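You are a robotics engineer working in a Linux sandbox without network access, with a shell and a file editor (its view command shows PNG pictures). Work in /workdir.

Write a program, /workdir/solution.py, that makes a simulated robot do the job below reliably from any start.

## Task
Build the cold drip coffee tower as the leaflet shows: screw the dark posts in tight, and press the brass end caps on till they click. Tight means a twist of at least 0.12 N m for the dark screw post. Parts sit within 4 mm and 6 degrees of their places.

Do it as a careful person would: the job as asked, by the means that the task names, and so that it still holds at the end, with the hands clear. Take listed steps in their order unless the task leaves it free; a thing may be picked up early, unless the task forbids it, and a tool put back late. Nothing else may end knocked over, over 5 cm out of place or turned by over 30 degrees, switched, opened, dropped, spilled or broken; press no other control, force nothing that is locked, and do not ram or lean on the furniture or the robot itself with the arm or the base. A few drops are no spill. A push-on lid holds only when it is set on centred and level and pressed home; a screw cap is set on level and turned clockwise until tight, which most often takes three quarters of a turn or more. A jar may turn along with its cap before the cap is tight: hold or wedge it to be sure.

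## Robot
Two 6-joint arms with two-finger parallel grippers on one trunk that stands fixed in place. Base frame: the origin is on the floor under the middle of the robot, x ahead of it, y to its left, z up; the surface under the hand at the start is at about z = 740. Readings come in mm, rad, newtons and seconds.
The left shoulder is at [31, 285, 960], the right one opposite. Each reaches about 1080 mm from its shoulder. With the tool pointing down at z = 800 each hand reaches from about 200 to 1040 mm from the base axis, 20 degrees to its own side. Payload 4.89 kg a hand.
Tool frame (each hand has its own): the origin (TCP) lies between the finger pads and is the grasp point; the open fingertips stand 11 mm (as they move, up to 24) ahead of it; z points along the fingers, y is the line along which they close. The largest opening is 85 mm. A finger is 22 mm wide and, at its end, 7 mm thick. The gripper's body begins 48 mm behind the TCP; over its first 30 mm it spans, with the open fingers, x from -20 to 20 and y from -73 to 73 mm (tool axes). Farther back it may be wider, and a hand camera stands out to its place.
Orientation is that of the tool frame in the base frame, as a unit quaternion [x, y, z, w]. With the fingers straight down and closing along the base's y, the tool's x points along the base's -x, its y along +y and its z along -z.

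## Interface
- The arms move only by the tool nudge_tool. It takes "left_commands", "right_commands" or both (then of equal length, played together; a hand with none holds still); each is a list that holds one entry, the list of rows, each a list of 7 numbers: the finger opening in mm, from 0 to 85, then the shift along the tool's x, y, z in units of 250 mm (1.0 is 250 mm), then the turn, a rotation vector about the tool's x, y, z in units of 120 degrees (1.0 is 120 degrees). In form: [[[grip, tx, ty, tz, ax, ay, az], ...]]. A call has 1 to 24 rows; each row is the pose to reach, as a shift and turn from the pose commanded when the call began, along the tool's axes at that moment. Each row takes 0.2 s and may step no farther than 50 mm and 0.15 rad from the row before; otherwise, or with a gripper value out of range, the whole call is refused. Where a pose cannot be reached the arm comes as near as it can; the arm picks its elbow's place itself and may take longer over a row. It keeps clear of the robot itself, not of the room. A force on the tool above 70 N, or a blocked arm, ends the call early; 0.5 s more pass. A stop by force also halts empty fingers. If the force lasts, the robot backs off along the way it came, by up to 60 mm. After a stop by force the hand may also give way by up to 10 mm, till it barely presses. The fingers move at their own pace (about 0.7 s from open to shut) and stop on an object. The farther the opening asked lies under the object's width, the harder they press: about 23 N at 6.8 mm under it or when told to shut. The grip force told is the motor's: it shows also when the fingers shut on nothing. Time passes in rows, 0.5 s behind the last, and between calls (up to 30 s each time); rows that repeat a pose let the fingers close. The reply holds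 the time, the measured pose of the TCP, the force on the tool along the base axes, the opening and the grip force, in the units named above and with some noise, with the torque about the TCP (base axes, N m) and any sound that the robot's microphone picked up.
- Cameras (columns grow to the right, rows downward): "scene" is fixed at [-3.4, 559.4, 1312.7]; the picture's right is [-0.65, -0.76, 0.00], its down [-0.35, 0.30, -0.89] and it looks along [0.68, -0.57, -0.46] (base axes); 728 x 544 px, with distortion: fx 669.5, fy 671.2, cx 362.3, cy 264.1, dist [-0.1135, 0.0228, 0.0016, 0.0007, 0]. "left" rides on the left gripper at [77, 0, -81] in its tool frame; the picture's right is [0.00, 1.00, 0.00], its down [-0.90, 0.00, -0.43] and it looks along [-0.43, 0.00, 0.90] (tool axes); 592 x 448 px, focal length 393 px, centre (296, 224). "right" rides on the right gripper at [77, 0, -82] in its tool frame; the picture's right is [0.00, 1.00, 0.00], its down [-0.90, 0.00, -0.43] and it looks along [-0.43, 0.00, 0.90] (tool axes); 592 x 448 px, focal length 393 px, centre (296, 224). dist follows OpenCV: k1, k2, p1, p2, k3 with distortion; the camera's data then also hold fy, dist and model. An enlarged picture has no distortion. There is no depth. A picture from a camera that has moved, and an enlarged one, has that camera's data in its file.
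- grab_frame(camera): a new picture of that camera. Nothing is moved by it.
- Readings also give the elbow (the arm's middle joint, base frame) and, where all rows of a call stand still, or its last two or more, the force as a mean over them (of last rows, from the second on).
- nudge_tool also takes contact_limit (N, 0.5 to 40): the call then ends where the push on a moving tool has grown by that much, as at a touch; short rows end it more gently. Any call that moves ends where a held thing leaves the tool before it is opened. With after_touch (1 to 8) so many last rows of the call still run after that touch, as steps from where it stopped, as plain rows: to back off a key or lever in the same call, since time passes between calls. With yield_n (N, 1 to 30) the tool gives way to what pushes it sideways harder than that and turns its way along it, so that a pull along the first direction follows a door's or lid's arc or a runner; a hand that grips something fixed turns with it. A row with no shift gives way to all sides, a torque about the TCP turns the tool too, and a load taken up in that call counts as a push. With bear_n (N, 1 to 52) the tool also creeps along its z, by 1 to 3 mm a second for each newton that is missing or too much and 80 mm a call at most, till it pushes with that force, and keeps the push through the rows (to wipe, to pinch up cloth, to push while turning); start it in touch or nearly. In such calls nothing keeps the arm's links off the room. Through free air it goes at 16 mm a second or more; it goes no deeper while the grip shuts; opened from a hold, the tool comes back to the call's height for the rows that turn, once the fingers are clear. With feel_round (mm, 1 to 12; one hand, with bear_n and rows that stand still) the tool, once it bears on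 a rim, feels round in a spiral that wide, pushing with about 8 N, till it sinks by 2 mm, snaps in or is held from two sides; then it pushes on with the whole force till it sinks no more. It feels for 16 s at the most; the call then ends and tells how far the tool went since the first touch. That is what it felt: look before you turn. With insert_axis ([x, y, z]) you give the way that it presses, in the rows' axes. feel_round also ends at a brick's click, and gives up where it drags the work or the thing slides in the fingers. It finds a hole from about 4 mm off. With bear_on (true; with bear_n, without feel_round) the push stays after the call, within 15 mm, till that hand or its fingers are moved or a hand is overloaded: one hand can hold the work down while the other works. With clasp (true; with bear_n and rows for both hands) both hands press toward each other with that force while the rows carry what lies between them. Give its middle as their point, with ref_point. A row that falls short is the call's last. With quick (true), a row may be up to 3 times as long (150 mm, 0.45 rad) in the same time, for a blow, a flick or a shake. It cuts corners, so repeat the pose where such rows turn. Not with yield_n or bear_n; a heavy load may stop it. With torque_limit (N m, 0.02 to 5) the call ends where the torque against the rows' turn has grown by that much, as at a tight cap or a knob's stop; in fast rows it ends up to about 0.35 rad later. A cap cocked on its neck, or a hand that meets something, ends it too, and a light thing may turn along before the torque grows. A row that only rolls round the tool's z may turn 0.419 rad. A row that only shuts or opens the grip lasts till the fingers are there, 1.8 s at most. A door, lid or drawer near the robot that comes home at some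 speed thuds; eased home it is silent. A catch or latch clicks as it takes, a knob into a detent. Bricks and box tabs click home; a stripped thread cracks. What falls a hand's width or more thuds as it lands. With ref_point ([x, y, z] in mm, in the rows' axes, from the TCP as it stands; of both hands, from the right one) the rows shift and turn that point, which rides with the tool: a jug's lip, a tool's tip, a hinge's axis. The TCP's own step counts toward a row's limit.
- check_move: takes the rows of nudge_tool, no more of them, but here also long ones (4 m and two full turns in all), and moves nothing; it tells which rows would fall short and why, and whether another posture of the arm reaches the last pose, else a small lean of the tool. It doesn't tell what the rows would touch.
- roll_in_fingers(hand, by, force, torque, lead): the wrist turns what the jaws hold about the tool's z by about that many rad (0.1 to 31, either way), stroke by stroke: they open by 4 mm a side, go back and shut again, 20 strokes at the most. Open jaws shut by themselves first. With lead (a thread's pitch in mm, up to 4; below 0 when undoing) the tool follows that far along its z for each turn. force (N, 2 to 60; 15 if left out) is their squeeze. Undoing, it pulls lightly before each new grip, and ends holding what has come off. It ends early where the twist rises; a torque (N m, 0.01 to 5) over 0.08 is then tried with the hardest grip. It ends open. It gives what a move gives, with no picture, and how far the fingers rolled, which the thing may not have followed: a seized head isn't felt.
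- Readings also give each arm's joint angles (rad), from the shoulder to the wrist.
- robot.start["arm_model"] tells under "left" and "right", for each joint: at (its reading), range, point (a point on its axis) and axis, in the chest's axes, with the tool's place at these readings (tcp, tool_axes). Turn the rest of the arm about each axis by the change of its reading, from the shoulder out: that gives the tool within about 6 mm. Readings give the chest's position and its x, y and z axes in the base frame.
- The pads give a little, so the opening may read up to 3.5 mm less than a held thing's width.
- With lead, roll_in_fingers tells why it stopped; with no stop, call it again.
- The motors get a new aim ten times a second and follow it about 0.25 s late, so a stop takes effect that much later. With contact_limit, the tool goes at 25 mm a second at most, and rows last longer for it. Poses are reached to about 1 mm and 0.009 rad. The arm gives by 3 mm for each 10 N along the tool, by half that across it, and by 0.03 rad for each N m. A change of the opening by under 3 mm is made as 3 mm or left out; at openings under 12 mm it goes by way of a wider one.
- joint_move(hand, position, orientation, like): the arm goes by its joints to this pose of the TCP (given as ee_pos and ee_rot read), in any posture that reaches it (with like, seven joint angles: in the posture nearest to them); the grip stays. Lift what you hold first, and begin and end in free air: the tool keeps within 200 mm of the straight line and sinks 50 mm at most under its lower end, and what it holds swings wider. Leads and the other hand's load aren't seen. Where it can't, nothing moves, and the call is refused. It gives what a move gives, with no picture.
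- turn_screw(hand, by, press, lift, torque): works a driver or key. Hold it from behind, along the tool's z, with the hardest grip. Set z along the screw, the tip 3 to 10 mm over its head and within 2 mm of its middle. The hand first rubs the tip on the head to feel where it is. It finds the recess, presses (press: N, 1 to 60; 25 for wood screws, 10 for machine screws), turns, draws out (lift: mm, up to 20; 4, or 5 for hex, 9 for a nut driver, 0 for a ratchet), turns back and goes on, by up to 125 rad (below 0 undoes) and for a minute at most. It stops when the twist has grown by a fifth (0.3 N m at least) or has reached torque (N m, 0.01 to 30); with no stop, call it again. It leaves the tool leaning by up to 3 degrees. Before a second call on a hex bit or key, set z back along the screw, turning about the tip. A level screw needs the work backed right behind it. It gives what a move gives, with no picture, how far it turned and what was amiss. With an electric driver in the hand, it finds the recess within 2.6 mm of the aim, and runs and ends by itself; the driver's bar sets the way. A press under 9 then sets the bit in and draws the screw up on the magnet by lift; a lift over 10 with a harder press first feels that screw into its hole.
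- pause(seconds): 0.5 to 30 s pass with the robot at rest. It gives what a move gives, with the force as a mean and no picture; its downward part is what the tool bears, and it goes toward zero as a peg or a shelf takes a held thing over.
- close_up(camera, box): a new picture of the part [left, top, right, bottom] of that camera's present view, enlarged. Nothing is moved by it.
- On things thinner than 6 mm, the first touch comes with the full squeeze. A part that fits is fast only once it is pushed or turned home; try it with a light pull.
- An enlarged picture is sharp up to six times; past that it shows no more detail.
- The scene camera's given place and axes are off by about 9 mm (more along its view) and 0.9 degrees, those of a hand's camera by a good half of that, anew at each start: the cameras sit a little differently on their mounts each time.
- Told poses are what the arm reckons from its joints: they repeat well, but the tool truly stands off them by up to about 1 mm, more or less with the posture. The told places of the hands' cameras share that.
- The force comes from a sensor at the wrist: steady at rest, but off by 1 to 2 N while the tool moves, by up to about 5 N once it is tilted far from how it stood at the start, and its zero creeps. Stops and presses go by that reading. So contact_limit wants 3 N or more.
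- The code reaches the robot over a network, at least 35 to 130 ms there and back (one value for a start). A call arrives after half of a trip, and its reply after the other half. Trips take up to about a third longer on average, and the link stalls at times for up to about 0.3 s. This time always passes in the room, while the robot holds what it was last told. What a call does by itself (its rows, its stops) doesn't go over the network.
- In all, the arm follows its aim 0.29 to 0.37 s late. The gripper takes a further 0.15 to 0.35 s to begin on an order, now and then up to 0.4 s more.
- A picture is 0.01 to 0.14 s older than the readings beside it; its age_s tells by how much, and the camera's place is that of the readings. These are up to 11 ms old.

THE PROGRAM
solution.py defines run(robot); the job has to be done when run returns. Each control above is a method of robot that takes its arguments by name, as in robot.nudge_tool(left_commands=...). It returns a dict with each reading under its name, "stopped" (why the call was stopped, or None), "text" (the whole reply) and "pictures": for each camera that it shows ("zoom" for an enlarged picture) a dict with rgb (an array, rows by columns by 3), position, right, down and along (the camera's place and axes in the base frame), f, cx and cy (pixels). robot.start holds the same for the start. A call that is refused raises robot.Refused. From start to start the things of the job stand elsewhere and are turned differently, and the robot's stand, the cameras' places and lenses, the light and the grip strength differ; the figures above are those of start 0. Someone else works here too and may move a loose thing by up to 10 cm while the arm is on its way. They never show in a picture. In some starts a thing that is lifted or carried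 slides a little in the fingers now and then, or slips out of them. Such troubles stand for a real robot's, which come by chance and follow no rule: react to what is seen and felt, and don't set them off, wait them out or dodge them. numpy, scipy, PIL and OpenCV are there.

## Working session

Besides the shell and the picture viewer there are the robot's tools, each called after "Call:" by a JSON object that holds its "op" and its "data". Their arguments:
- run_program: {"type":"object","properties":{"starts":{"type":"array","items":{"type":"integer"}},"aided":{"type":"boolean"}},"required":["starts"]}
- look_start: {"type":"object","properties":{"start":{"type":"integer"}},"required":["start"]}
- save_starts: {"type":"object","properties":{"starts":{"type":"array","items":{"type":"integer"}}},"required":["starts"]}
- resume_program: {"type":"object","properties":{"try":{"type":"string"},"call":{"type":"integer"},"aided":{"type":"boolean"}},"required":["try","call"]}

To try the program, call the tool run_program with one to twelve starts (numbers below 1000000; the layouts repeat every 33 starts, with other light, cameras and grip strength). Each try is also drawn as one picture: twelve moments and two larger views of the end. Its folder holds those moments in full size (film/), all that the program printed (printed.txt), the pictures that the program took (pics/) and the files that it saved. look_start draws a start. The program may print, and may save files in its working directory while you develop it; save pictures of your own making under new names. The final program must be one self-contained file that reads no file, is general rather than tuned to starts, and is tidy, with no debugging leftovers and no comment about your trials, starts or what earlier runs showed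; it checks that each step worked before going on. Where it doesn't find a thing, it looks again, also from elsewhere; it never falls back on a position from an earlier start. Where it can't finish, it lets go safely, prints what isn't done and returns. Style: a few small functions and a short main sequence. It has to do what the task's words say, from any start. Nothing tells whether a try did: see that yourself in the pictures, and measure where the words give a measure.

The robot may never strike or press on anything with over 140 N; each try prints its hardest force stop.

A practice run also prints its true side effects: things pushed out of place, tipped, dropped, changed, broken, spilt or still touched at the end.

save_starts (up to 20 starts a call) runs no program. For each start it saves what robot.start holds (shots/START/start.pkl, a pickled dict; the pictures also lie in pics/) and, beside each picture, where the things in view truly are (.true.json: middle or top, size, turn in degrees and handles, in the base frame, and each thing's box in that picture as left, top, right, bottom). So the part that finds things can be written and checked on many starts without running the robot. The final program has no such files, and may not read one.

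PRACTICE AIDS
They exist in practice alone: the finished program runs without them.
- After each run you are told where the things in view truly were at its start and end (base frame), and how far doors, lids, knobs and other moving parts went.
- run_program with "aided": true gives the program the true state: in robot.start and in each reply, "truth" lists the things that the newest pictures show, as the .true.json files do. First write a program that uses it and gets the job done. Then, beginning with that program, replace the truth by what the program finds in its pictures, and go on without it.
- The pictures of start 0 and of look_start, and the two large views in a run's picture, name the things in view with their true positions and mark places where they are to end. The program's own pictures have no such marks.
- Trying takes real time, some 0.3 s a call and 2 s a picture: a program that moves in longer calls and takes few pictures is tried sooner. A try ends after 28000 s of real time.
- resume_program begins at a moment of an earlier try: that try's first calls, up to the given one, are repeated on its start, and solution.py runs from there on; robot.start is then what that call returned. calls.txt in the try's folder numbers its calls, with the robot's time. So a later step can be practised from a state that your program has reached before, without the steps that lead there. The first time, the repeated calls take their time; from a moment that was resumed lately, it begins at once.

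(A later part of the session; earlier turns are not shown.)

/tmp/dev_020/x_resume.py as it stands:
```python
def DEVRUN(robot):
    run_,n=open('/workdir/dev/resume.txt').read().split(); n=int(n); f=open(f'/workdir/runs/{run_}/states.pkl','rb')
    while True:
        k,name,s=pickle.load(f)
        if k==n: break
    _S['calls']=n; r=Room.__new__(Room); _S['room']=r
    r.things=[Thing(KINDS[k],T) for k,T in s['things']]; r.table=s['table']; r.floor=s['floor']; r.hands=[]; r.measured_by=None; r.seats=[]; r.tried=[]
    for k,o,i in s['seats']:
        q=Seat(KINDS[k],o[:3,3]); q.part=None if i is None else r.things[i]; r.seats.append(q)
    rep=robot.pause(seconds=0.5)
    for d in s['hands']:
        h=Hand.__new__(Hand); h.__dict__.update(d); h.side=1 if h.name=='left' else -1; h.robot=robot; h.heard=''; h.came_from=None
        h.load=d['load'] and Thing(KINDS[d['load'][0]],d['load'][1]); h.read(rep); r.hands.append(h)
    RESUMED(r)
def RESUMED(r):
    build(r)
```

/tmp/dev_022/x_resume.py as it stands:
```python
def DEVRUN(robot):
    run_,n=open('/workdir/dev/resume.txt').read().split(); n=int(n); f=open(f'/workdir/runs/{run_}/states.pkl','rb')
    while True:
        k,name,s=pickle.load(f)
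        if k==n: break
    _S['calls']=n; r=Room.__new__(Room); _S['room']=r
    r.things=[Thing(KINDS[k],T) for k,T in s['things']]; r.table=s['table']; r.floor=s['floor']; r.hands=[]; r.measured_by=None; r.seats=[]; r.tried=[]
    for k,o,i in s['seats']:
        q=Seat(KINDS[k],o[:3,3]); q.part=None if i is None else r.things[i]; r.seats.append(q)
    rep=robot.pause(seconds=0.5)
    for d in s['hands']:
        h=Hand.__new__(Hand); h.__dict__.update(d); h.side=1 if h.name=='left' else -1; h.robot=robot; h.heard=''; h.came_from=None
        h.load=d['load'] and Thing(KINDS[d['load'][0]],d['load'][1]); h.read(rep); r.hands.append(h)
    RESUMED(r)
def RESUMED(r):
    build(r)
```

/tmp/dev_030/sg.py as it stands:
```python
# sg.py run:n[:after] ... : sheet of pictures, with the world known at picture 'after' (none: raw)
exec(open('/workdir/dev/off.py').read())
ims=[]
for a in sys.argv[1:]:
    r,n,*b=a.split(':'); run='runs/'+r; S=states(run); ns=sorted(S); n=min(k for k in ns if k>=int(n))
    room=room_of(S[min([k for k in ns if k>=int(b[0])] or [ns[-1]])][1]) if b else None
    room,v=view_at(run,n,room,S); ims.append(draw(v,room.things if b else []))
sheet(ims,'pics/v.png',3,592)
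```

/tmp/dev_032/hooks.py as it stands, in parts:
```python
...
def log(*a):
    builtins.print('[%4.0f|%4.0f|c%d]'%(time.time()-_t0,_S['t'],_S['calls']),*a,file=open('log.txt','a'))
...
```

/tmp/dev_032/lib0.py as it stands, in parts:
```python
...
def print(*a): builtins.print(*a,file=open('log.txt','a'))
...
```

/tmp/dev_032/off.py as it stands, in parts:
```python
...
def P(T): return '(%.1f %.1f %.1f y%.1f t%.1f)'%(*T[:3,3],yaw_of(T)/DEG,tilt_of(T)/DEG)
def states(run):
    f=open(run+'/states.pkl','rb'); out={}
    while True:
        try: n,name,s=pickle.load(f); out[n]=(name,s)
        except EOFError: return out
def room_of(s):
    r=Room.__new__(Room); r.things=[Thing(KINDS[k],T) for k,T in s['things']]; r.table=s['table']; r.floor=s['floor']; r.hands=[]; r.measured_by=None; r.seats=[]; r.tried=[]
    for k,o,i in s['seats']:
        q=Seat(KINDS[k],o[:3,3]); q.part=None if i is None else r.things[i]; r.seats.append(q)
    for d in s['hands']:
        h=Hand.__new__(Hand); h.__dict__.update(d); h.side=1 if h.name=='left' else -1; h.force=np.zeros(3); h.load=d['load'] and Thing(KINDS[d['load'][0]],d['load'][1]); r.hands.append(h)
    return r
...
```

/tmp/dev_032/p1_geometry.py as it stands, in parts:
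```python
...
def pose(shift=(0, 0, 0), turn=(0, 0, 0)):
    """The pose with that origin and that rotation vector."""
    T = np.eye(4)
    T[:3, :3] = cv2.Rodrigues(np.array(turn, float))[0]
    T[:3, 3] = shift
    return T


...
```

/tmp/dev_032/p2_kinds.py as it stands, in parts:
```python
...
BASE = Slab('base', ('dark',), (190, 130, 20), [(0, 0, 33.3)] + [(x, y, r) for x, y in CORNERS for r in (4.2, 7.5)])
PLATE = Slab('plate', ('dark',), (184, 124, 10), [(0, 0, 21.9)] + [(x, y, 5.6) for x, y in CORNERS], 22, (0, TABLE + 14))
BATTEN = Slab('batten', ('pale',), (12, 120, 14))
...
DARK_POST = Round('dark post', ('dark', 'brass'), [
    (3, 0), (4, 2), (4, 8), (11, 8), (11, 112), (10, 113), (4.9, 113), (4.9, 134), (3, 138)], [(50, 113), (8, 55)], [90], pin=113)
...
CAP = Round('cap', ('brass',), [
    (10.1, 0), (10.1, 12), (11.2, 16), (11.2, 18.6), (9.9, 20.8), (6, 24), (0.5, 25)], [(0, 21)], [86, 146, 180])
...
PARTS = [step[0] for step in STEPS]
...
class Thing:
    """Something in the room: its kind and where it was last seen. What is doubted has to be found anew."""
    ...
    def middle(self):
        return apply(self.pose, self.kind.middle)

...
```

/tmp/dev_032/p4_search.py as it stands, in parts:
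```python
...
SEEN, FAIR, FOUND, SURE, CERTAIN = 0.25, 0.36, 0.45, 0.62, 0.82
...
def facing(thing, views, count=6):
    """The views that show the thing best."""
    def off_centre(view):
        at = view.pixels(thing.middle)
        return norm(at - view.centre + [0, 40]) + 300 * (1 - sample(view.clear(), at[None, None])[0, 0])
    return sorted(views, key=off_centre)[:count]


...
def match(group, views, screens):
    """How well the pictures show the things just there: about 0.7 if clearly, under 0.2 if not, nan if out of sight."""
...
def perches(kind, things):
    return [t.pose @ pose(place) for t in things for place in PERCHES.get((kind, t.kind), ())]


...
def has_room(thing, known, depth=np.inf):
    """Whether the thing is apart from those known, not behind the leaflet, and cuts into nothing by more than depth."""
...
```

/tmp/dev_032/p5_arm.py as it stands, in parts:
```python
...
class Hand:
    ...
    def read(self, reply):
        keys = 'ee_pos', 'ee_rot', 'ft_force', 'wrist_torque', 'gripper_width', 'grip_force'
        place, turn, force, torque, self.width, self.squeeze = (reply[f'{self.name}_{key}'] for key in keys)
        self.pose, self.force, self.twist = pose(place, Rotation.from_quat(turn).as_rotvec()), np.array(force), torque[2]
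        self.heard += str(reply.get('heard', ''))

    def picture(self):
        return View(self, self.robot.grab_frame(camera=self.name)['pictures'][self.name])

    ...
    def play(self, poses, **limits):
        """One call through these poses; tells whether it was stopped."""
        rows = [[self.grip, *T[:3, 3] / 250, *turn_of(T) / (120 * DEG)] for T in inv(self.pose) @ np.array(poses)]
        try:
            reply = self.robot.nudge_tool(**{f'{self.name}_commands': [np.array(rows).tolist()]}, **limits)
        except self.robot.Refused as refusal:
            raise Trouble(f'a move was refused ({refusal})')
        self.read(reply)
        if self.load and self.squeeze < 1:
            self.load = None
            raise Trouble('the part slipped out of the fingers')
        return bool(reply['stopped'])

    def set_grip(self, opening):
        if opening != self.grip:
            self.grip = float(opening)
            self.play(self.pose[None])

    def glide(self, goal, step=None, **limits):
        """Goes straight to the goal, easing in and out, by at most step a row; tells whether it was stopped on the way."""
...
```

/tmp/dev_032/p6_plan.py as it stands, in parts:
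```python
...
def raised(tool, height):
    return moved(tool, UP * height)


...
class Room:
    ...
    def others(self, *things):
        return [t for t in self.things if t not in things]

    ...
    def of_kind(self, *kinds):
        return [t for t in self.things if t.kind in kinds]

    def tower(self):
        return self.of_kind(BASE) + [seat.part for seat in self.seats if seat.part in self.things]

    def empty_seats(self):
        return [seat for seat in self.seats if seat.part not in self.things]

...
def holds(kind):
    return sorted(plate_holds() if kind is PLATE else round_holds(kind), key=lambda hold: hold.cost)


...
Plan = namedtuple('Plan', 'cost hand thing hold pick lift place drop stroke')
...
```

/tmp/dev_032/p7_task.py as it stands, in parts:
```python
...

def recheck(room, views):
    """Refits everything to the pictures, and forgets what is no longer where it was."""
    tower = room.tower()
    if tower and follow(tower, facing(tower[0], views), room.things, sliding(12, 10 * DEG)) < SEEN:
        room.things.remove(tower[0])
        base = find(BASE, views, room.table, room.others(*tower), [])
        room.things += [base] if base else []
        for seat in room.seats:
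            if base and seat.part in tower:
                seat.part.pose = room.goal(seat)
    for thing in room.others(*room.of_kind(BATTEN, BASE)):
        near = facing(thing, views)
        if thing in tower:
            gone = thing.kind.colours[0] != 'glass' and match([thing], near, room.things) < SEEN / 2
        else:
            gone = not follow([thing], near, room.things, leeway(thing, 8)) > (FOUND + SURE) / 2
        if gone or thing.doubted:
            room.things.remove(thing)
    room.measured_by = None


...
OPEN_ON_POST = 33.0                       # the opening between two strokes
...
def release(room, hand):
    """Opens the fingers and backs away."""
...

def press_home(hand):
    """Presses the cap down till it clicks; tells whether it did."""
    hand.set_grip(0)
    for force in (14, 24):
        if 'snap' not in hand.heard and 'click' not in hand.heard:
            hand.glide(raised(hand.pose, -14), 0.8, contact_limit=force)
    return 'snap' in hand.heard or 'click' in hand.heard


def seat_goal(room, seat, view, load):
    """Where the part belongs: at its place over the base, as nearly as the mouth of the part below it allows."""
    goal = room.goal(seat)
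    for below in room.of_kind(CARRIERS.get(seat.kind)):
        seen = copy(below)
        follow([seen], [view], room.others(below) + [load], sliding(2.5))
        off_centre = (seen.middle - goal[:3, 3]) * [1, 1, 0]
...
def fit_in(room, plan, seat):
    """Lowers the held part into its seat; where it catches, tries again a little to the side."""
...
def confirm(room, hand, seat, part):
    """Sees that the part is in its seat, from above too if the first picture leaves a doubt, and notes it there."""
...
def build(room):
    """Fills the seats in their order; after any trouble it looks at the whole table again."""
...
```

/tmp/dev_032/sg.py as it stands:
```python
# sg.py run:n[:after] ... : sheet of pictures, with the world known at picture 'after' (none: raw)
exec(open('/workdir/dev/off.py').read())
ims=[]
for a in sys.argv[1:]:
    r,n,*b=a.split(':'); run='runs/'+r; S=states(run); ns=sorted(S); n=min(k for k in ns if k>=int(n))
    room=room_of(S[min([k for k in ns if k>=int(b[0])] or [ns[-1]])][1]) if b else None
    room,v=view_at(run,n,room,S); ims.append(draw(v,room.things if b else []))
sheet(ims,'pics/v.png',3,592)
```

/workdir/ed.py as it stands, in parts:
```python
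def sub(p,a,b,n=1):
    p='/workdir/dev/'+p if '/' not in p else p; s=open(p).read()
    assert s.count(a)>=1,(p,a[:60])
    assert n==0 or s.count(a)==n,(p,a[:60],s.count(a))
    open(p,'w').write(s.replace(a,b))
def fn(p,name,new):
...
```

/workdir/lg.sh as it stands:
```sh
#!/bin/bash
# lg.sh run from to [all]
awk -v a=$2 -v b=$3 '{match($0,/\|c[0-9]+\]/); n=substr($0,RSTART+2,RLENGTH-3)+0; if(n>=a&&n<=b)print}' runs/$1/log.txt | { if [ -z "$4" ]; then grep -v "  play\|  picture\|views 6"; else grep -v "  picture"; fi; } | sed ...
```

```bash
cd /workdir; cat dev/p4_search.py
```

```text
# ---------------------------------------------------------------- searching the table

# Matches that hint at a thing, that prove it from near and from afar, and that end a quick and a thorough search.
SEEN, FAIR, FOUND, SURE, CERTAIN = 0.25, 0.36, 0.45, 0.62, 0.82
CELL = 4.0
GRID_CORNER, GRID_SIZE = np.array([360.0, -860.0]), (220, 420)


def score_of(found):
    return found[0]


def layer(views, images, z):
    """The means of a colour and of bare table over a level grid at that height; rows run along y, columns along x."""
    grid = np.array([[CELL, 0, GRID_CORNER[0]], [0, CELL, GRID_CORNER[1]], [0, 0, z], [0, 0, 1]])
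    total = np.zeros((*GRID_SIZE[::-1], 3), np.float32)
    for view, image in zip(views, images):
        lens = np.c_[np.diag([view.f, view.f, 0])[:, :2], [*view.centre, 1]]
        total += cv2.warpPerspective(image, lens @ (inv(view.pose) @ grid)[:3], GRID_SIZE,
                                     flags=cv2.INTER_LINEAR | cv2.WARP_INVERSE_MAP)
    return [total[..., k] / (total[..., 2] + 100) for k in (0, 1)]


def signs_in(view, colour, telling=1):
    return np.uint8(255 * cv2.blur(np.dstack([colour, view.colour(('table',)), telling * view.clear()]), (3, 3)))


def table_top(views):
    """The corners of the table."""
    green = layer(views, [signs_in(v, v.clear()) for v in views], TABLE)[1] > 0.4
    green = ndimage.binary_opening(green, iterations=2)
    labels = ndimage.label(green)[0]
    cells = np.argwhere(labels == np.bincount(labels[green]).argmax())[:, ::-1]
    return np.c_[GRID_CORNER + CELL * cv2.boxPoints(cv2.minAreaRect(cells.astype(np.float32))), np.full(4, TABLE)]


def unexplained(kind, view, table, known):
    """The kind's colours where neither the floor nor a known thing accounts for them, and where their lack tells anything."""
    def free(name):
        alike = view.cover([apply(t.pose, t.kind.hull) for t in known if name in t.kind.colours or t.kind is LEAFLET], 2)
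        return (1 - alike) * (1 if name in ('glass', 'brass', 'coffee') else view.cover([table]))
    colour = np.max([view.colour((name,)) * free(name) for name in kind.colours], 0)
    return colour, np.max([colour, free(kind.colours[0]), view.colour(('table',))], 0)


def probes(kind):
    """Points just inside the part and points just outside it."""
    points = np.random.default_rng(0).uniform(kind.hull.min(0) - 12, kind.hull.max(0) + 12, (9000, 3))
    points = points[points[:, 2] > kind.mirror]
    gap, count = kind.gap(points), int(40 + kind.size / 2)
    return points[(gap > -7) & (gap < -1)][:count], points[(gap > 5) & (gap < 12)][:2 * count]


def likely_places(kind, views, table, known, rests, count, area=None):
    """The poses at which the part's shape fits its colour best; rests are pairs of tilt and height of the support."""
    signs = [signs_in(view, *unexplained(kind, view, table, known)) for view in views]
    layers, places, (inner, outer), pad = {}, [], probes(kind), 70
    corners = np.int32(((table if area is None else area)[:, :2] - GRID_CORNER) / CELL)
    allowed = ndimage.binary_dilation(cv2.fillConvexPoly(np.zeros(GRID_SIZE[::-1]), corners, 1), iterations=4)

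    def mean_over(points, sign):
        total = np.zeros(GRID_SIZE[::-1], np.float32)
        for x, y, z in np.rint(points / CELL).astype(int):
            if z not in layers:
                layers[z] = [np.pad(image, pad) for image in layer(views, signs, z * CELL)]
            total += layers[z][sign][pad + y:pad + y + GRID_SIZE[1], pad + x:pad + x + GRID_SIZE[0]]
        return total / len(points)

    for tilt, level in rests:
        for yaw in kind.yaws(tilt):
            T = resting(kind, 0, 0, level, tilt * DEG, yaw)
            around = apply(T, outer)
            around = around[(around[:, 2] > level) & (around[:, 2] < apply(T, kind.hull)[:, 2].max())]
            colour, bare = (mean_over(apply(T, inner), sign) for sign in (0, 1))
            score = np.where(allowed & (colour > 0.06), colour - 1.5 * bare - mean_over(around, 0), -9)
            for _ in range(3 if len(kind.yaws(tilt)) > 1 else 12):
                row, column = np.unravel_index(score.argmax(), score.shape)
                places.append((score[row, column], moved(T, [*(GRID_CORNER + CELL * np.array([column, row])), 0])))
                cv2.circle(score, (int(column), int(row)), 5, -9, -1)
    places.sort(key=score_of, reverse=True)
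    best_of_each_tilt = {round(tilt_of(place[1]), 2): place for place in places[count:][::-1]}
    return [T for score, T in places[:count] + list(best_of_each_tilt.values()) if score > -9]


def facing(thing, views, count=6):
    """The views that show the thing best."""
    def off_centre(view):
        at = view.pixels(thing.middle)
        return norm(at - view.centre + [0, 40]) + 300 * (1 - sample(view.clear(), at[None, None])[0, 0])
    return sorted(views, key=off_centre)[:count]


def leeway(thing, reach, rise=3.0):
    """The small motions by which a resting thing may differ from a guess."""
    if isinstance(thing.kind, Slab):
        flat = sliding(reach * max(1, thing.kind.size / 100), 7 * DEG)
        askew = np.diag([0, 0, 1, DEG, DEG, 0])[2:5] * rise
        return np.vstack([flat, askew]) if thing.kind is PLATE and tilt_of(thing.pose) > DEG else flat
    if abs(thing.pose[2, 2]) > 0.99:
        return sliding(reach)
    tipping = np.r_[0, 0, 0, unit(np.cross(UP, thing.pose[:3, 2])) * 1.5 * rise * DEG]
    return np.vstack([sliding(reach, 12 * DEG), sliding(0, rise=rise), tipping])


def settled(guess, views, screens):
    """The match of a rough guess once it is fitted, and that thing; what is not upright may also be propped on something."""
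    fits = [guess]
    fit(fits, views, screens, leeway(guess, 5))
    while len(fits) < 3 and len(leeway(fits[-1], 5)) > 3:
        thing = copy(fits[-1])
        scan([thing], views, screens, leeway(thing, 5, rise=8)[3:], thing.middle)
        fit([thing], views, screens, leeway(thing, 5))
        fits.append(thing)
    return max(((np.nan_to_num(match([thing], views, screens)), thing) for thing in fits), key=score_of)


def coffee_shown(basket, view, screens):
    """1 for each point of the basket's coffee that the picture shows; -1 where it should but doesn't, or shows it on the bottom."""
    def coffee_at(points):
        points = apply(basket.pose, points)
        if not len(points):
            return np.zeros(0)
        return sample(view.colour(('coffee',)), view.pixels(points)[None])[0, view.sees(points, screens)]

    eye, screens = apply(inv(basket.pose), view.pose[:3, 3]), [screen for screen in screens if screen is not basket]
    at_mouth = COFFEE + (eye - COFFEE) * (BASKET.height - COFFEE[:, 2:]) / (eye[2] - COFFEE[:, 2:])
    on_top = coffee_at(COFFEE[(eye[2] > BASKET.height) & (norm(at_mouth[:, :2]) < BASKET.hollow[0] - 2)])
    on_bottom = coffee_at(BASKET_BOTTOM[unit(eye - BASKET_BOTTOM)[:, 2] < -0.3])
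    return np.r_[2 * on_top - 1, -on_bottom[on_bottom > 0.5]]


def match(group, views, screens):
    """How well the pictures show the things just there: about 0.7 if clearly, under 0.2 if not, nan if out of sight."""
    scores = [coffee_shown(thing, view, screens) for thing in group if thing.kind is BASKET for view in views]
    for e in edges_in(group, views, screens):
        miss, found = e.nearest(2)
        sharp, depth = found & (abs(miss) < 1.2), 1 + 2 * norm(e.gradient)[:, None]
        contrast = e.own_colour(-depth) - e.across(e.view.colour(('table',)), -depth) - e.own_colour(depth)
        score = 0.6 * sharp + 0.4 * np.where(e.outline, contrast[:, 0], sharp)
        scores.append(score * (1.2 if 'glass' in e.colours else 1))
    count = sum(map(len, scores))
    return np.concatenate(scores).sum() / (count + 10) if count > 25 else np.nan


def follow(group, views, screens, freedom):
    """Fits the group where the pictures show it, and gives the match; where they don't, it is left as it was."""
    fits = []
    for fitting in (refine, fit):
        copies = [copy(thing) for thing in group]
        around = [screen for screen in screens if screen not in group] + copies
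        fitting(copies, views, around, freedom, copies[0].middle)
        fits.append((match(copies, views, around), copies))
    score, copies = max(fits, key=lambda found: np.nan_to_num(found[0]))
    for thing, fitted in zip(group, copies) if score > SEEN else ():
        thing.pose = fitted.pose
    return score


def perches(kind, things):
    return [t.pose @ pose(place) for t in things for place in PERCHES.get((kind, t.kind), ())]


def guesses(kind, views, table, known, hints):
    """Lists of poses at which one more part of that kind may lie loose, each with a bonus; the likeliest list first."""
    yield 0.05, likely_places(kind, views, table, known, kind.rests, 20)
    yield 0, likely_places(kind, views, table, known, [(tilt, TABLE) for tilt in kind.tilts], 90)
    if kind is PLATE:
        level = [moved(T, UP * 10) for T in hints] + likely_places(kind, views, table, known, [(0, TABLE + z) for z in (15, 35)], 5)
        yield -0.05, [T @ pose(turn=np.array([x, y, 0]) * DEG) for T in level for x, y in product((-21, -7, 7, 21), repeat=2)]
    if isinstance(kind, Round):
        for support in (t for t in known if t.kind in (BASE, PLATE, RACK, STAND, CARRIERS.get(kind))):
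            top = apply(support.pose, support.kind.hull[support.kind.hull[:, 2] == support.kind.height])
            yield 0, likely_places(kind, views, table, known, [(tilt, top[0, 2]) for tilt in kind.tilts], 25, top)
        for level in (TABLE, TABLE + 20):
            yield -0.05, likely_places(kind, views, table, known, [(tilt, level) for tilt in range(15, 180, 15)], 60)


def has_room(thing, known, depth=np.inf):
    """Whether the thing is apart from those known, not behind the leaflet, and cuts into nothing by more than depth."""
    middle = thing.middle
    skin = apply(thing.pose, thing.kind.skin) if isinstance(thing.kind, Round) and depth < np.inf else middle
    if any(other.hides(middle[None], other.middle + [-300, 0, 500])[0] for other in known if other.kind is LEAFLET):
        return False
    return all(norm(middle - other.middle) > 18 and other.gap(middle) > 1 and other.gap(skin).min() > -depth
               for other in known if norm(middle - other.middle) < thing.kind.size + other.kind.size)


def best_of(kind, poses, views, known, depth):
    """The match of the best of these guesses once it is fitted, and that thing."""
    things = [t for t in (Thing(kind, T) for T in poses) if has_room(t, known, depth + 6)]
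    things.sort(key=lambda t: -scan([t], facing(t, views, 4), known, leeway(t, 8)[:3], t.middle, 11))
    fits = [settled(thing, facing(thing, views), known) for thing in things[:5]]
    if fits and isinstance(kind, Round) and 0.2 < tilt_of(max(fits, key=score_of)[1].pose) < np.pi - 0.2:
        thing = Thing(kind, max(fits, key=score_of)[1].pose @ kind.end_for_end)
        fits.append(settled(thing, facing(thing, views), known))
    return max((found for found in fits if has_room(found[1], known, depth)), key=score_of, default=(0, None))


def find(kind, views, table, known, hints, least=FOUND, enough=SURE):
    """One more part of that kind than those known, or None if the pictures show none; hints are places made for it."""
    score, best = best_of(kind, hints + perches(kind, known), views, known, np.inf)
    best_score, best = (score + 0.14, best) if score > FOUND else (least, None)
    for bonus, poses in guesses(kind, views, table, known, hints) if best_score < enough else ():
        score, thing = best_of(kind, poses, views, known, 3.5)
        best_score, best = (score + bonus, thing) if score + bonus > best_score else (best_score, best)
        if best_score > enough:
            break
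    return best


def rough_boards(views, table):
    """The base and the plates, told from single pictures, which works before the cameras are calibrated."""
    def alone(kind, T):
        fits = [(Thing(kind, T), [view]) for view in facing(Thing(kind, T), views, 2)]
        for thing, view in fits:
            fit([thing], view, [], np.vstack([sliding(20, 8 * DEG), sliding(0, rise=15)]))
        score = np.mean([np.nan_to_num(match([thing], view, [])) for thing, view in fits])
        return score, Thing(kind, moved(fits[0][0].pose, UP * (T - fits[0][0].pose)[2, 3]))

    boards, wanted = [], list(BOARDS)
    while wanted:
        fits = [alone(kind, T) for kind in dict.fromkeys(wanted) for T in likely_places(kind, views, table, boards, kind.rests, 12)]
        score, board = max((found for found in fits if has_room(found[1], boards)), key=score_of, default=(0, None))
        if score < FOUND:
            break
        boards.append(board)
        wanted.remove(board.kind)
    return boards
```

```bash
cd /workdir; cat dev/off.py; cat dev/t_survey.py; python dev/sg.py 032_start231:791 032_start231:831 032_start231:834 032_start231:838 032_start231:840 032_start231:843 032_start231:845 032_start231:847 032_start231:880
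```

```text
import glob,sys,time
for m in sorted(glob.glob('/workdir/dev/p[1-7]_*.py')): exec(compile(open(m).read(),m,'exec'))
exec(open('/workdir/dev/util.py').read())
sys.path.insert(0,'/workdir'); from truth import truth
KINDS={k.name:k for k in KIT+[BATTEN]}
def P(T): return '(%.1f %.1f %.1f y%.1f t%.1f)'%(*T[:3,3],yaw_of(T)/DEG,tilt_of(T)/DEG)
def states(run):
    f=open(run+'/states.pkl','rb'); out={}
    while True:
        try: n,name,s=pickle.load(f); out[n]=(name,s)
        except EOFError: return out
def room_of(s):
    r=Room.__new__(Room); r.things=[Thing(KINDS[k],T) for k,T in s['things']]; r.table=s['table']; r.floor=s['floor']; r.hands=[]; r.measured_by=None; r.seats=[]; r.tried=[]
    for k,o,i in s['seats']:
        q=Seat(KINDS[k],o[:3,3]); q.part=None if i is None else r.things[i]; r.seats.append(q)
    for d in s['hands']:
        h=Hand.__new__(Hand); h.__dict__.update(d); h.side=1 if h.name=='left' else -1; h.force=np.zeros(3); h.load=d['load'] and Thing(KINDS[d['load'][0]],d['load'][1]); r.hands.append(h)
    return r
def picfile(run,n):
    S=sorted(states(run)); F=[f for f in sorted(glob.glob(run+'/pics/*.png'),key=lambda f:int(os.path.basename(f).split('_')[0])) if '/000_' not in f]
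    return F[S.index(n)]
def view_at(run,n,room=None,S=None):
    S=S or states(run); name,s=S[n]; room=room or room_of(s); h=[h for h in room.hands if h.name==name][0]
    w=h.width; h.width=[d for d in s['hands'] if d['name']==name][0]['width']
    F=[f for f in sorted(glob.glob(run+'/pics/*.png'),key=lambda f:int(os.path.basename(f).split('_')[0])) if '/000_' not in f]
    p=loadpic(F[sorted(S).index(n)]); v=View(h,p); v.rgb=p['rgb']; v.n=n; h.width=w
    return room,v
def draw(v,things,screens=None,col=(255,0,0),im=None,k=1):
    im=cv2.resize(v.rgb,None,fx=k,fy=k,interpolation=cv2.INTER_CUBIC) if im is None else im
    for e in edges_in(things,[v],things if screens is None else screens): dots(im,(e.at+.5)*k-.5,col,0.8)
    cv2.putText(im,str(v.n),(5,18),0,.6,(255,255,0),2)
    return im
def crop(v,im,p,size,k=1):
    u=v.pixels(p)*k; s=int(size*k); M=np.float32([[1,0,s-u[0]],[0,1,s-u[1]]])
    return cv2.warpAffine(im,M,(2*s,2*s))
exec(open('/workdir/dev/off.py').read())
NAMES={'base':'tower base','plate':'tower plate','dark post':'dark screw','pale post':'pale long','cap':'end cap','lid':'lid','globe':'water globe'}
def cmp(t,T):
    c=[x for x in T if NAMES.get(t.kind.name,t.kind.name) in x['name']]
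    if not c or t.kind in (CAP,DARK_POST): return ''
    d=min((t.middle-x['centre'] for x in c),key=norm)
    return '' if norm(d)<3.5 else '!%.0f'%norm(d)
for run in sys.argv[1:]:
    s=int(run.split('start')[1]); S=states(run); ns=sorted(S); room=room_of(S[ns[0]][1]); t0=time.time()
    V=[view_at(run,n,room,S)[1] for n in ns if S[n][1]['floor']>TABLE]; C=[view_at(run,n,room,S)[1] for n in [n for n in ns if S[n][1]['floor']==TABLE][:8]]
    calls=[V[:18],V[18:]]
    sweep=lambda room,again=False: (print('AGAIN') if again else None) or (calls.pop(0) if calls else [])
    look=lambda room,hand,*a: [C.pop(0)] if C else []
    make_way=lambda *a:0
    close_looks=lambda room,t:print('close',t.kind.name) or []
    first_survey(room); T=truth(s%33)
    print(s,'%.0fs'%(time.time()-t0),[k.name for k in lacking(room,KIT)],' '.join('%s%.0f%s'%(t.kind.name[:3],100*match([t],facing(t,V[:18]),room.things),cmp(t,T)) for t in room.things if t.kind is not BATTEN),flush=True)
    pickle.dump(dict(S[ns[0]][1],things=[(t.kind.name,t.pose) for t in room.things],table=room.table,floor=TABLE,hands=[dict(d,mount_error=h.mount_error,table_tint=h.table_tint) for d,h in zip(S[ns[0]][1]['hands'],room.hands)]),open(f'/workdir/worlds/{s%33}.pkl','wb'))
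    sheet([draw(v,room.things) for v in V[:18]],f'pics/f{s}.png',5,384)
import resource; print('peak MB',resource.getrusage(resource.RUSAGE_SELF).ru_maxrss//1024)
```

View /workdir/pics/v.png

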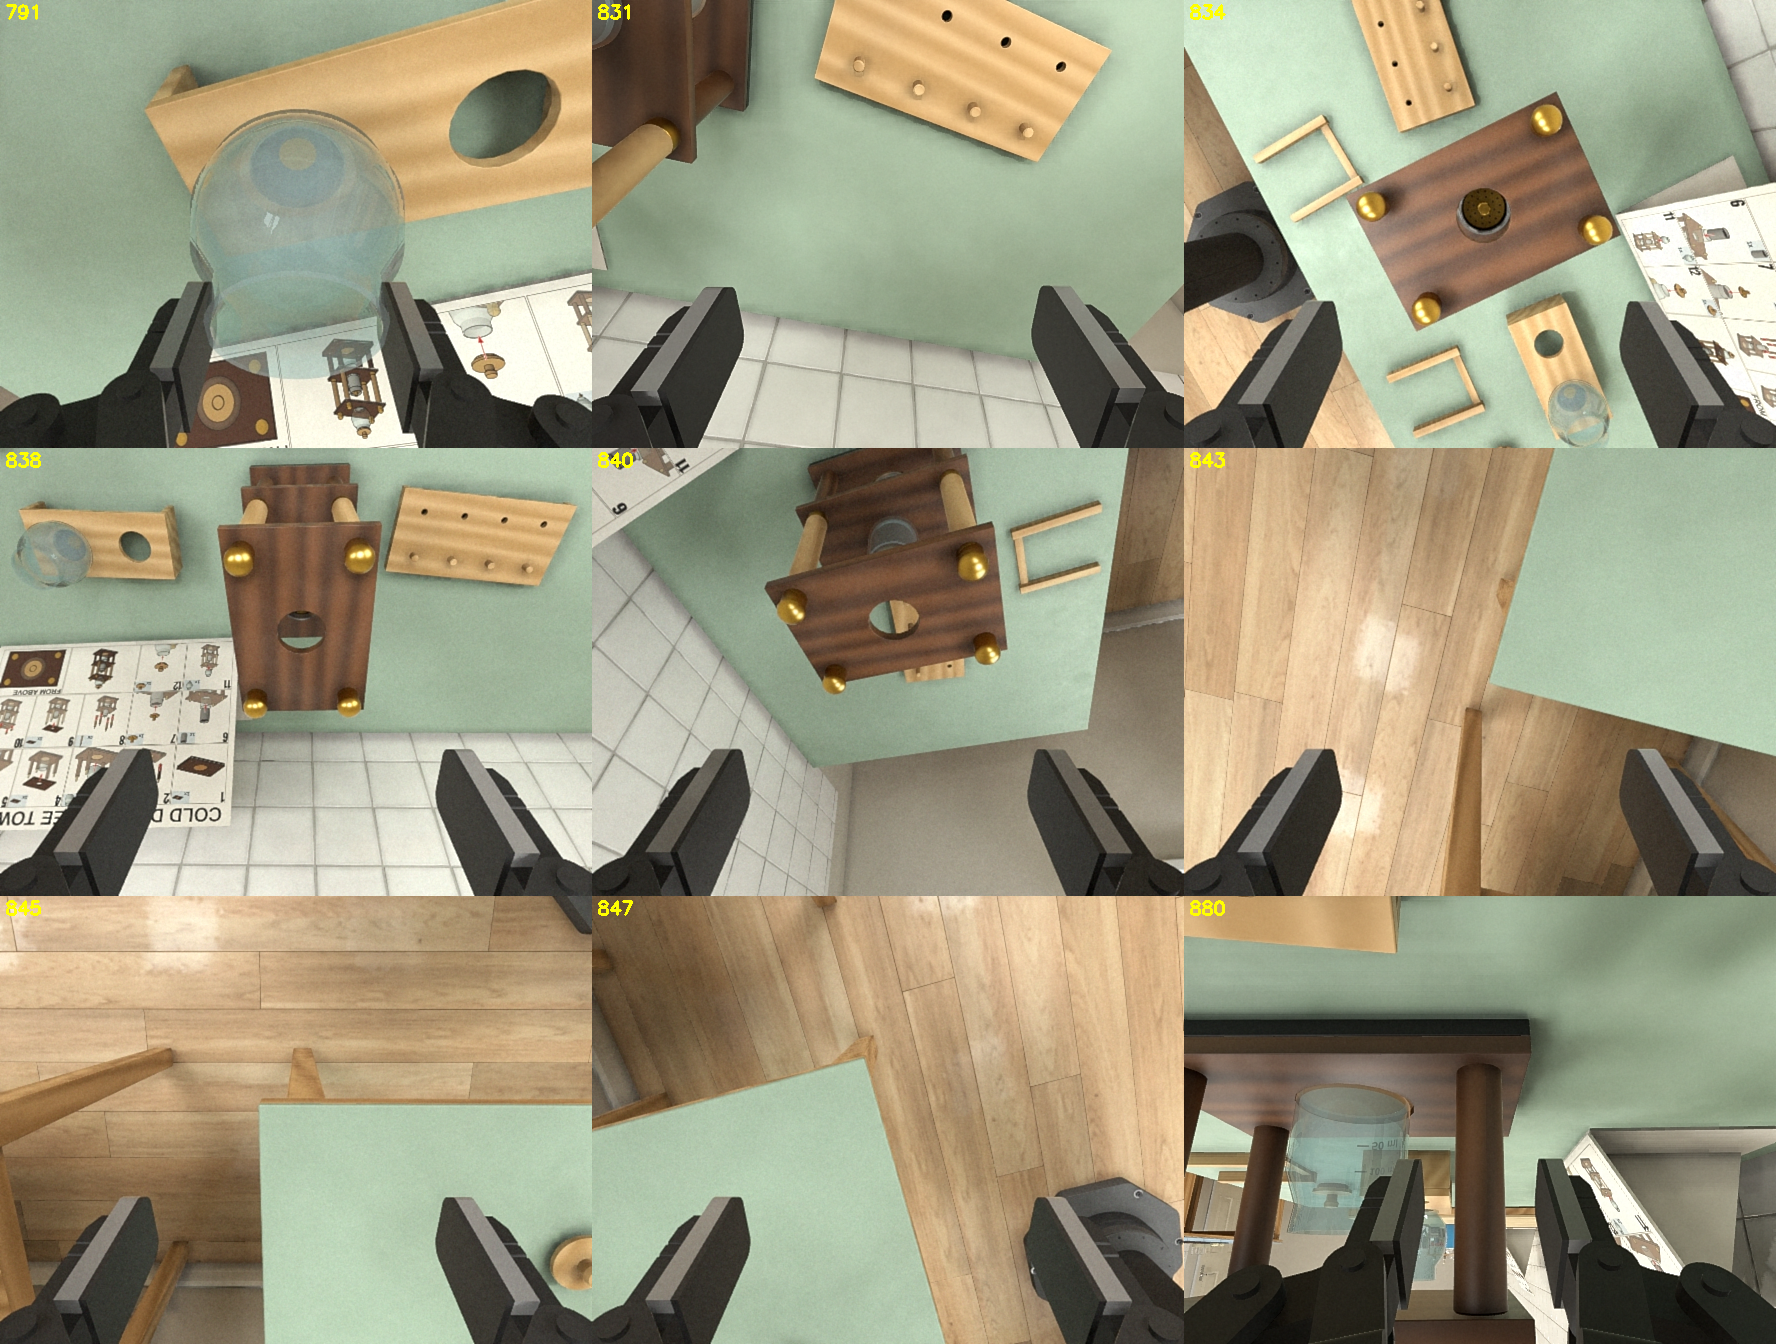

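```bash
cd /workdir; cat dev/x_resume.py; cat mk.sh; cat ed.py; grep -n "CARRIERS" dev/p2_kinds.py; ls dev; cat dev/hooks.py 2>/dev/null | head -120
```

```text
def DEVRUN(robot):
    run_,n,*more=open('/workdir/dev/resume.txt').read().split(); n=int(n); f=open(f'/workdir/runs/{run_}/states.pkl','rb')
    while True:
        k,name,s=pickle.load(f)
        if k==n: break
    _S['calls']=n; r=Room.__new__(Room); _S['room']=r
    r.things=[Thing(KINDS[k],T) for k,T in s['things']]; r.table=s['table']; r.floor=s['floor']; r.hands=[]; r.measured_by=None; r.seats=[]; r.tried=[]
    for k,o,i in s['seats']:
        q=Seat(KINDS[k],o[:3,3]); q.part=None if i is None else r.things[i]; r.seats.append(q)
    rep=robot.pause(seconds=0.5)
    for d in s['hands']:
        h=Hand.__new__(Hand); h.__dict__.update(d); h.side=1 if h.name=='left' else -1; h.robot=robot; h.heard=''; h.came_from=None; h.levered=False; h.slide=0.; h.first_sight=None
        h.load=d['load'] and Thing(KINDS[d['load'][0]],d['load'][1]); h.read(rep); r.hands.append(h)
    if more and more[0]!='all': r.seats=r.seats[:r.seats.index(r.empty_seats()[0])+int(more[0])]
    if more[1:]:
        kind=KINDS[more[1].replace('_',' ')]
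        for _ in range(int(more[2])): log('DRAG',drag_clear(r,max(r.others(*r.tower()),key=lambda t:(t.kind is kind,tilt_of(t.pose)))))
        return
    RESUMED(r)
def RESUMED(r):
    build(r)
#!/bin/bash
# mk.sh [extra files...] : dev build ; mk.sh final : clean build
cd /workdir
if [ "$1" = final ]; then cat dev/p[1-7]_*.py > solution.py; else cat dev/p[1-7]_*.py dev/hooks.py "$@" > solution.py; fi
python -m py_compile solution.py && wc -l solution.py
def sub(p,a,b,n=1):
    p='/workdir/dev/'+p if '/' not in p else p; s=open(p).read()
    assert s.count(a)>=1,(p,a[:60])
    assert n==0 or s.count(a)==n,(p,a[:60],s.count(a))
    open(p,'w').write(s.replace(a,b))
def fn(p,name,new):
    import re
    p='/workdir/dev/'+p; s=open(p).read()
    m=re.search(r'^( *)def %s\(.*?\n(?=\n*\1\S|\n+\S|\Z)'%name,s,re.S|re.M) ; assert m,name
    ind=m.group(1); L=s[m.start():].split('\n'); k=1
    while k<len(L) and (not L[k].strip() or L[k].startswith(ind+' ')): k+=1
    while not L[k-1].strip(): k-=1
    open(p,'w').write(s[:m.start()]+new.strip('\n')+'\n'+'\n'.join(L[k:]))
207:CARRIERS = {BASKET: FUNNEL, SCREEN: BASKET, LID: GLOBE}     # parts that go into the mouth of another
hooks.py
lib0.py
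m1.py
m2.py
mkworld.py
off.py
old_p3.py
p1_geometry.py
p2_kinds.py
p3_vision.py
p4_search.py
p5_arm.py
p6_plan.py
p7_task.py
plot.py
resume.txt
sg.py
sp.py
sv.py
t_b.py
t_base.py
t_bat.py
t_c.py
t_cal.py
t_cz.py
t_drop.py
t_find.py
t_fing.py
t_holds.py
t_leaf.py
t_off.py
t_plan.py
t_plates.py
t_prof.py
t_scores.py
t_slide.py
t_slips.py
t_survey.py
tumble.txt
util.py
v.py
x_caps.py
x_resume.py
x_survey.py
x_tumble.py


# ================= dev hooks =================
import builtins, time, pickle, functools, traceback, os
_t0=time.time(); _S={'t':0,'pic':0,'room':None,'calls':0}
def log(*a):
    builtins.print('[%4.0f|%4.0f|c%d]'%(time.time()-_t0,_S['t'],_S['calls']),*a,file=open('log.txt','a'))
def print(*a): log('PRINT',*a); builtins.print(*a)
def P(T): return '(%.1f %.1f %.1f y%.1f t%.1f)'%(*T[:3,3],yaw_of(T)/DEG,tilt_of(T)/DEG)
def Q(h,T): q=h.config(T); return '(%.1f %.1f %.1f y%.0f t%.0f)'%(*q[:3],q[3]/DEG,q[4]/DEG)
def wrapf(name,fmt,owner=None):
    f=getattr(owner,name) if owner else globals()[name]
    def g(*a,**k):
        t=time.process_time(); r=f(*a,**k); m=fmt(r,*a,**k)
        if m: log(name,m,'%.1fs'%(time.process_time()-t) if time.process_time()-t>1 else '')
        return r
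    setattr(owner,name,g) if owner else globals().__setitem__(name,g)
_read=Hand.read
def _rd(s,r): _read(s,r); _S['t']=r['t']; s.last=r
Hand.read=_rd
_play=Hand.play
def _pl(s,poses,**k):
    _S['calls']+=1
    try: return _play(s,poses,**k)
    finally:
        r=s.last
        log('  play',s.name[0],len(poses),k or '',Q(s,s.pose),'err',(s.pose-poses[-1])[:3,3].round(1),'g%.0f w%.1f sq%.0f'%(s.grip,s.width,s.squeeze),r[s.name+'_ft_force'],'tw',s.twist,r.get('heard') or '',(r['stopped'] or '')[-60:])
Hand.play=_pl
KINDS={k.name:k for k in KIT+[BATTEN]}
def snap(room): return dict(things=[(t.kind.name,t.pose) for t in room.things],tower=[room.things.index(t) for t in room.tower()],table=room.table,floor=room.floor,
    seats=[(s.kind.name,s.offset,room.things.index(s.part) if s.part in room.things else None) for s in room.seats],
    hands=[dict(name=h.name,mount=h.mount,mount_error=h.mount_error,table_tint=h.table_tint,width=h.width,grip=h.grip,pose=h.pose,load=h.load and (h.load.kind.name,h.load.pose)) for h in room.hands])
_pic=Hand.picture
def _pi(s):
    _S['calls']+=1; r=s.robot.grab_frame(camera=s.name); v=View(s,r['pictures'][s.name]); _S['truth']=r.get('truth'); v.n=_S['calls']; log('  picture',s.name,v.n)
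    pickle.dump((v.n,s.name,snap(_S['room'])),open('states.pkl','ab')); return v
Hand.picture=_pi
_ri=Room.__init__
def _rinit(s,r): _ri(s,r); _S['room']=s
Room.__init__=_rinit
_follow=follow
def follow(group,views,screens,freedom):
    b=group[0].pose; r=_follow(group,views,screens,freedom); a=group[0].pose
    if screens or not _S['room'].hands[0].load and not _S['room'].hands[1].load: log(' follow',group[0].kind.name,len(group),'views',len(views),'score %.2f'%r,'moved',(apply(a,group[0].kind.middle)-apply(b,group[0].kind.middle)).round(1),(turn_of(a@inv(b))/DEG).round(1),P(a),terr(group[0])); return r
wrapf('find',lambda r,kind,views,table,known,*a,**k:kind.name+' '+(P(r.pose)+' %.2f'%match([r],facing(r,views),known) if r else 'NONE'))
wrapf('calibrate',lambda r,h,*a:'%s %s %s'%(h.name,h.mount_error[:3,3].round(1),(turn_of(h.mount_error)/DEG).round(2)))
wrapf('best_plan',lambda p,room,parts,goal,*a:(parts[0].thing.kind.name if parts else '')+(' cost %.1f %s w%.0f hc%.1f from %s pick %s lift %d place %s drop %d stroke %.1f'%(p.cost,p.hand.name,p.hold.width,p.hold.cost,P(p.thing.pose),Q(p.hand,p.pick),p.lift,Q(p.hand,p.place),p.drop,p.stroke) if p else ' NONE'))
wrapf('best_drag',lambda d,room,t:t.kind.name+P(t.pose)+(' cost %.1f %s %s %s'%(d.cost,d.hand.name,Q(d.hand,d.tool),d.shift.round()) if d else ' NONE'))
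wrapf('twist_taken',lambda r,*a:'%.2f'%r)
wrapf('lower',lambda r,*a:'high %.1f'%r)
wrapf('press_home',lambda r,*a:str(r))
wrapf('screw_tight',lambda r,h,*a:'done twist %.2f'%h.twist)
wrapf('install',lambda r,room,plan,seat:'DONE '+seat.kind.name+' '+P(seat.part.pose))
wrapf('set_aside',lambda r,room,t,*a,**k:t.kind.name+' '+str(r))
def terr(t):
    T=_S.get('truth')
    if not T: return ''
    T=T['things'] if isinstance(T,dict) else T
    x=min(T,key=lambda x:norm(t.middle-x['centre'])); d=x['centre']-t.middle
    return 'TRUE%s t%s'%(d.round(1),x.get('tilt')) if norm(d)<30 else ''
def _slid(r,h,v):
    h0=Thing(r.kind,v.tool@h.first_sight[1]); sw=turn_of(inv(h.first_sight[1])@h.load.pose)[1]/DEG; return '%s slid %.1f nominal %s'%(r.kind.name,h.slide,terr(h0))+(' swing %.0f'%sw if abs(sw)>.1 else '')
wrapf('inspect_load',_slid)
wrapf('swing_of',lambda r,p,v:'%.0f match %.2f -> %.2f %s'%(r[1]/DEG,match([p],[v],[]),match([r[0]],[v],[]),terr(r[0])))
wrapf('in_the_way',lambda r,room,t:t.kind.name if r else '')
_run=run
def run(robot):
    try: (globals().get('DEVRUN') or _run)(robot)
    except BaseException: log(traceback.format_exc()); raise
    import resource; log('peak MB',resource.getrusage(resource.RUSAGE_SELF).ru_maxrss//1024)
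```

```bash
cd /workdir; cat > /tmp/e.py <<'E'
from ed import *
fn('p7_task.py','press_home','''
def press_home(hand):
    """Presses the cap down till it clicks, and tells whether it did; between two tries the cap may right itself on its stud."""
    for k, force in enumerate((22, 22, 30)):
        if k:
            cap, hand.load = hand.load, None
            hand.set_grip(OPEN_ON_POST)
            hand.glide(raised(hand.pose, -2), 1, contact_limit=5)
            hand.load = cap
        hand.set_grip(0)
        hand.glide(raised(hand.pose, -force), force / 20, contact_limit=force)
        if 'snap' in hand.heard or 'click' in hand.heard:
            return True
    return False
''')
sub('p5_arm.py',"if self.load and self.squeeze < 1:","if self.load and (self.squeeze < 1 or self.width < 3):")
sub('p7_task.py','''def recheck(room, views):''','''def is_captive(room, part):
    """Whether a part of the tower can't have left its seat, being made fast there or having a plate over it."""
    return part.kind in (DARK_POST, CAP) or any(t.kind is PLATE and t.pose[2, 3] > part.middle[2] for t in room.tower())


def recheck(room, views):''')
sub('p7_task.py','''    for thing in room.others(*room.of_kind(BATTEN, BASE)):
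        near = facing(thing, views)
        if thing in tower:
            gone = thing.kind.colours[0] != 'glass' and match([thing], near, room.things) < SEEN / 2
''','''    for thing in reversed(room.others(*room.of_kind(BATTEN, BASE))):
        near = facing(thing, views)
        if thing in tower:
            gone = not is_captive(room, thing) and thing.kind.colours[0] != 'glass' and match([thing], near, room.things) < SEEN / 2
''')
sub('p4_search.py','''def best_of(kind, poses, views, known, depth):''','''def is_over(table, thing):
    return cv2.pointPolygonTest(np.float32(table[:, :2]), thing.middle[:2].tolist(), True) > -10


def best_of(kind, poses, views, table, known, depth):''')
sub('p4_search.py','''    return max((found for found in fits if has_room(found[1], known, depth)), key=score_of, default=(0, None))''',
'''    fits = [found for found in fits if has_room(found[1], known, depth) and is_over(table, found[1])]
    return max(fits, key=score_of, default=(0, None))''')
sub('p4_search.py','perches(kind, known), views, known, np.inf)','perches(kind, known), views, table, known, np.inf)')
sub('p4_search.py','best_of(kind, poses, views, known, 3.5)','best_of(kind, poses, views, table, known, 3.5)')
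E
PYTHONPATH=. python /tmp/e.py; grep -n "best_of(" dev/*.py; cat > dev/t_b.py <<'E'
exec(open('/workdir/dev/off.py').read())
print(sorted({round(h.width) for k in PARTS for h in holds(k)}))
import os
for f in sorted(glob.glob('runs/03[02]_*/states.pkl')):
    run=os.path.dirname(f); S=states(run); ns=sorted(S); n=[n for n in ns if S[n][1]['seats']][0]; room=room_of(S[n][1])
    d=[cv2.pointPolygonTest(np.float32(room.table[:, :2]), t.middle[:2].tolist(), True) for t in room.things]
    print(run, room.table[:,:2].round().tolist(), '%.0f'%min(d), room.things[int(np.argmin(d))].kind.name)
E
python dev/t_b.py
```

```text
dev/p4_search.py:194:def best_of(kind, poses, views, table, known, depth):
dev/p4_search.py:208:    score, best = best_of(kind, hints + perches(kind, known), views, table, known, np.inf)
dev/p4_search.py:211:        score, thing = best_of(kind, poses, views, table, known, 3.5)
[12, 14, 20, 21, 22, 40, 42, 48, 54, 56, 58, 64, 72]
runs/030_start210 [[532.0, 628.0], [532.0, -728.0], [1228.0, -728.0], [1228.0, 628.0]] 76 cap
runs/030_start211 [[484.0, -676.0], [1176.0, -676.0], [1176.0, 676.0], [484.0, 676.0]] 37 cap
runs/030_start212 [[532.0, 528.0], [532.0, -828.0], [1228.0, -828.0], [1228.0, 528.0]] 76 lid
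runs/030_start213 [[480.0, -680.0], [1176.0, -680.0], [1176.0, 680.0], [480.0, 680.0]] 1 funnel
runs/030_start214 [[480.0, -776.0], [1176.0, -776.0], [1176.0, 576.0], [480.0, 576.0]] 67 cap
runs/030_start215 [[580.0, 676.0], [580.0, -676.0], [1236.0, -676.0], [1236.0, 676.0]] 66 cap
runs/030_start216 [[532.0, -728.0], [1228.0, -728.0], [1228.0, 628.0], [532.0, 628.0]] 45 cap
runs/030_start217 [[580.0, -728.0], [1236.0, -728.0], [1236.0, 628.0], [580.0, 628.0]] 4 lid
runs/030_start218 [[532.0, -676.0], [1228.0, -676.0], [1228.0, 676.0], [532.0, 676.0]] 44 cap
runs/030_start219 [[584.0, 676.0], [584.0, -676.0], [1236.0, -676.0], [1236.0, 676.0]] 50 cap
runs/030_start220 [[532.0, -680.0], [1228.0, -680.0], [1228.0, 676.0], [532.0, 676.0]] 41 screen
runs/030_start242 [[580.0, 728.0], [580.0, -624.0], [1236.0, -624.0], [1236.0, 728.0]] 42 cap
runs/032_start221 [[432.0, -728.0], [1128.0, -728.0], [1128.0, 624.0], [432.0, 624.0]] 52 lid
runs/032_start222 [[532.0, -676.0], [1228.0, -676.0], [1228.0, 680.0], [532.0, 680.0]] 36 cap
runs/032_start223 [[484.0, -828.0], [1176.0, -828.0], [1176.0, 528.0], [484.0, 528.0]] 30 cap
runs/032_start224 [[432.0, -776.0], [1128.0, -776.0], [1128.0, 580.0], [432.0, 580.0]] 67 funnel
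runs/032_start225 [[532.0, -776.0], [1224.0, -776.0], [1224.0, 576.0], [532.0, 576.0]] 32 cap
runs/032_start226 [[532.0, -676.0], [1228.0, -676.0], [1228.0, 680.0], [532.0, 680.0]] 47 lid
runs/032_start227 [[532.0, 676.0], [532.0, -676.0], [1228.0, -676.0], [1228.0, 676.0]] 80 cap
runs/032_start228 [[532.0, -828.0], [1228.0, -828.0], [1228.0, 528.0], [532.0, 528.0]] 46 cap
runs/032_start229 [[584.0, -780.0], [1236.0, -780.0], [1236.0, 580.0], [584.0, 580.0]] 72 cap
runs/032_start230 [[532.0, -776.0], [1228.0, -776.0], [1228.0, 576.0], [532.0, 576.0]] 75 cap
runs/032_start231 [[480.0, -824.0], [1176.0, -824.0], [1176.0, 528.0], [480.0, 528.0]] 81 batten
runs/032_start232 [[484.0, 528.0], [484.0, -828.0], [1180.0, -828.0], [1180.0, 528.0]] 31 cap
```

```bash
cd /workdir; cat > dev/t_b.py <<'E'
exec(open('/workdir/dev/off.py').read())
import os
out=[]
for f in sorted(glob.glob('runs/0[23][0-9]_*/states.pkl')):
    run=os.path.dirname(f); S=states(run); ns=sorted(S); ns=[n for n in ns if S[n][1]['seats']]
    if not ns: continue
    room=room_of(S[ns[0]][1])
    d=[cv2.pointPolygonTest(np.float32(room.table[:, :2]), t.middle[:2].tolist(), True) for t in room.things]
    t=room.things[int(np.argmin(d))]
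    out.append((min(d),run,t.kind.name,P(t.pose)))
for o in sorted(out)[:14]: print('%.0f'%o[0],*o[1:])
E
python dev/t_b.py; ./lg.sh 030_start213 0 75 | grep -E "find (funnel|stand)"; ./lg.sh 030_start217 0 75 | grep -E "find (lid)"
```

```text
1 runs/030_start213 funnel (516.3 15.1 769.9 y-34.5 t93.6)
1 runs/031_start213 funnel (516.3 14.8 770.0 y-35.1 t93.6)
1 runs/020_start19 lid (585.3 -474.5 740.0 y0.0 t0.0)
4 runs/031_start217 lid (584.3 -475.9 740.0 y0.0 t0.0)
4 runs/030_start217 lid (584.4 -476.0 740.0 y0.0 t0.0)
30 runs/023_start25 cap (513.6 192.6 740.0 y0.0 t0.0)
30 runs/032_start223 cap (514.2 195.1 740.0 y0.0 t0.0)
31 runs/032_start232 cap (514.9 199.4 740.0 y0.0 t0.0)
31 runs/023_start34 cap (515.5 198.5 740.0 y0.0 t0.0)
32 runs/032_start225 cap (564.3 271.8 740.0 y0.0 t0.0)
33 runs/023_start27 cap (565.4 270.4 740.0 y0.0 t0.0)
34 runs/022_start24 cap (566.4 479.5 740.0 y0.0 t0.0)
36 runs/022_start13 cap (519.6 302.8 740.0 y0.0 t0.0)
36 runs/021_start13 cap (519.6 302.8 740.0 y0.0 t0.0)
c38] find stand (774.8 -222.1 740.0 y89.8 t0.0) 0.63 1.3s
c38] find funnel (516.4 15.2 769.7 y-34.7 t93.6) 0.78 6.2s
c38] find lid (583.7 -476.8 740.0 y0.0 t0.0) 0.83 
```

```bash
cd /workdir; cat > dev/x_cocked.py <<'E'
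def RESUMED(r):
    h=r.hands[1]; seat=r.empty_seats()[0]; h.first_sight=(h.picture(),h.load.pose)
    goal=fit_in(r,Plan(0,h,None,None,None,None,raised(h.pose,-35),35,0),seat)
    part,h.load=Thing(seat.kind,h.pose@h.load.pose),None; r.things.append(part)
    release(r,h); part.pose=goal; confirm(r,h,seat,part); log('CONFIRMED')
    r.measured_by=h; r.seats=r.seats[:r.seats.index(r.empty_seats()[0])+1]; build(r)
E
echo "032_start222 1042 all" > dev/resume.txt; ./mk.sh dev/x_resume.py dev/x_cocked.py
```

```text
2068 solution.py
```

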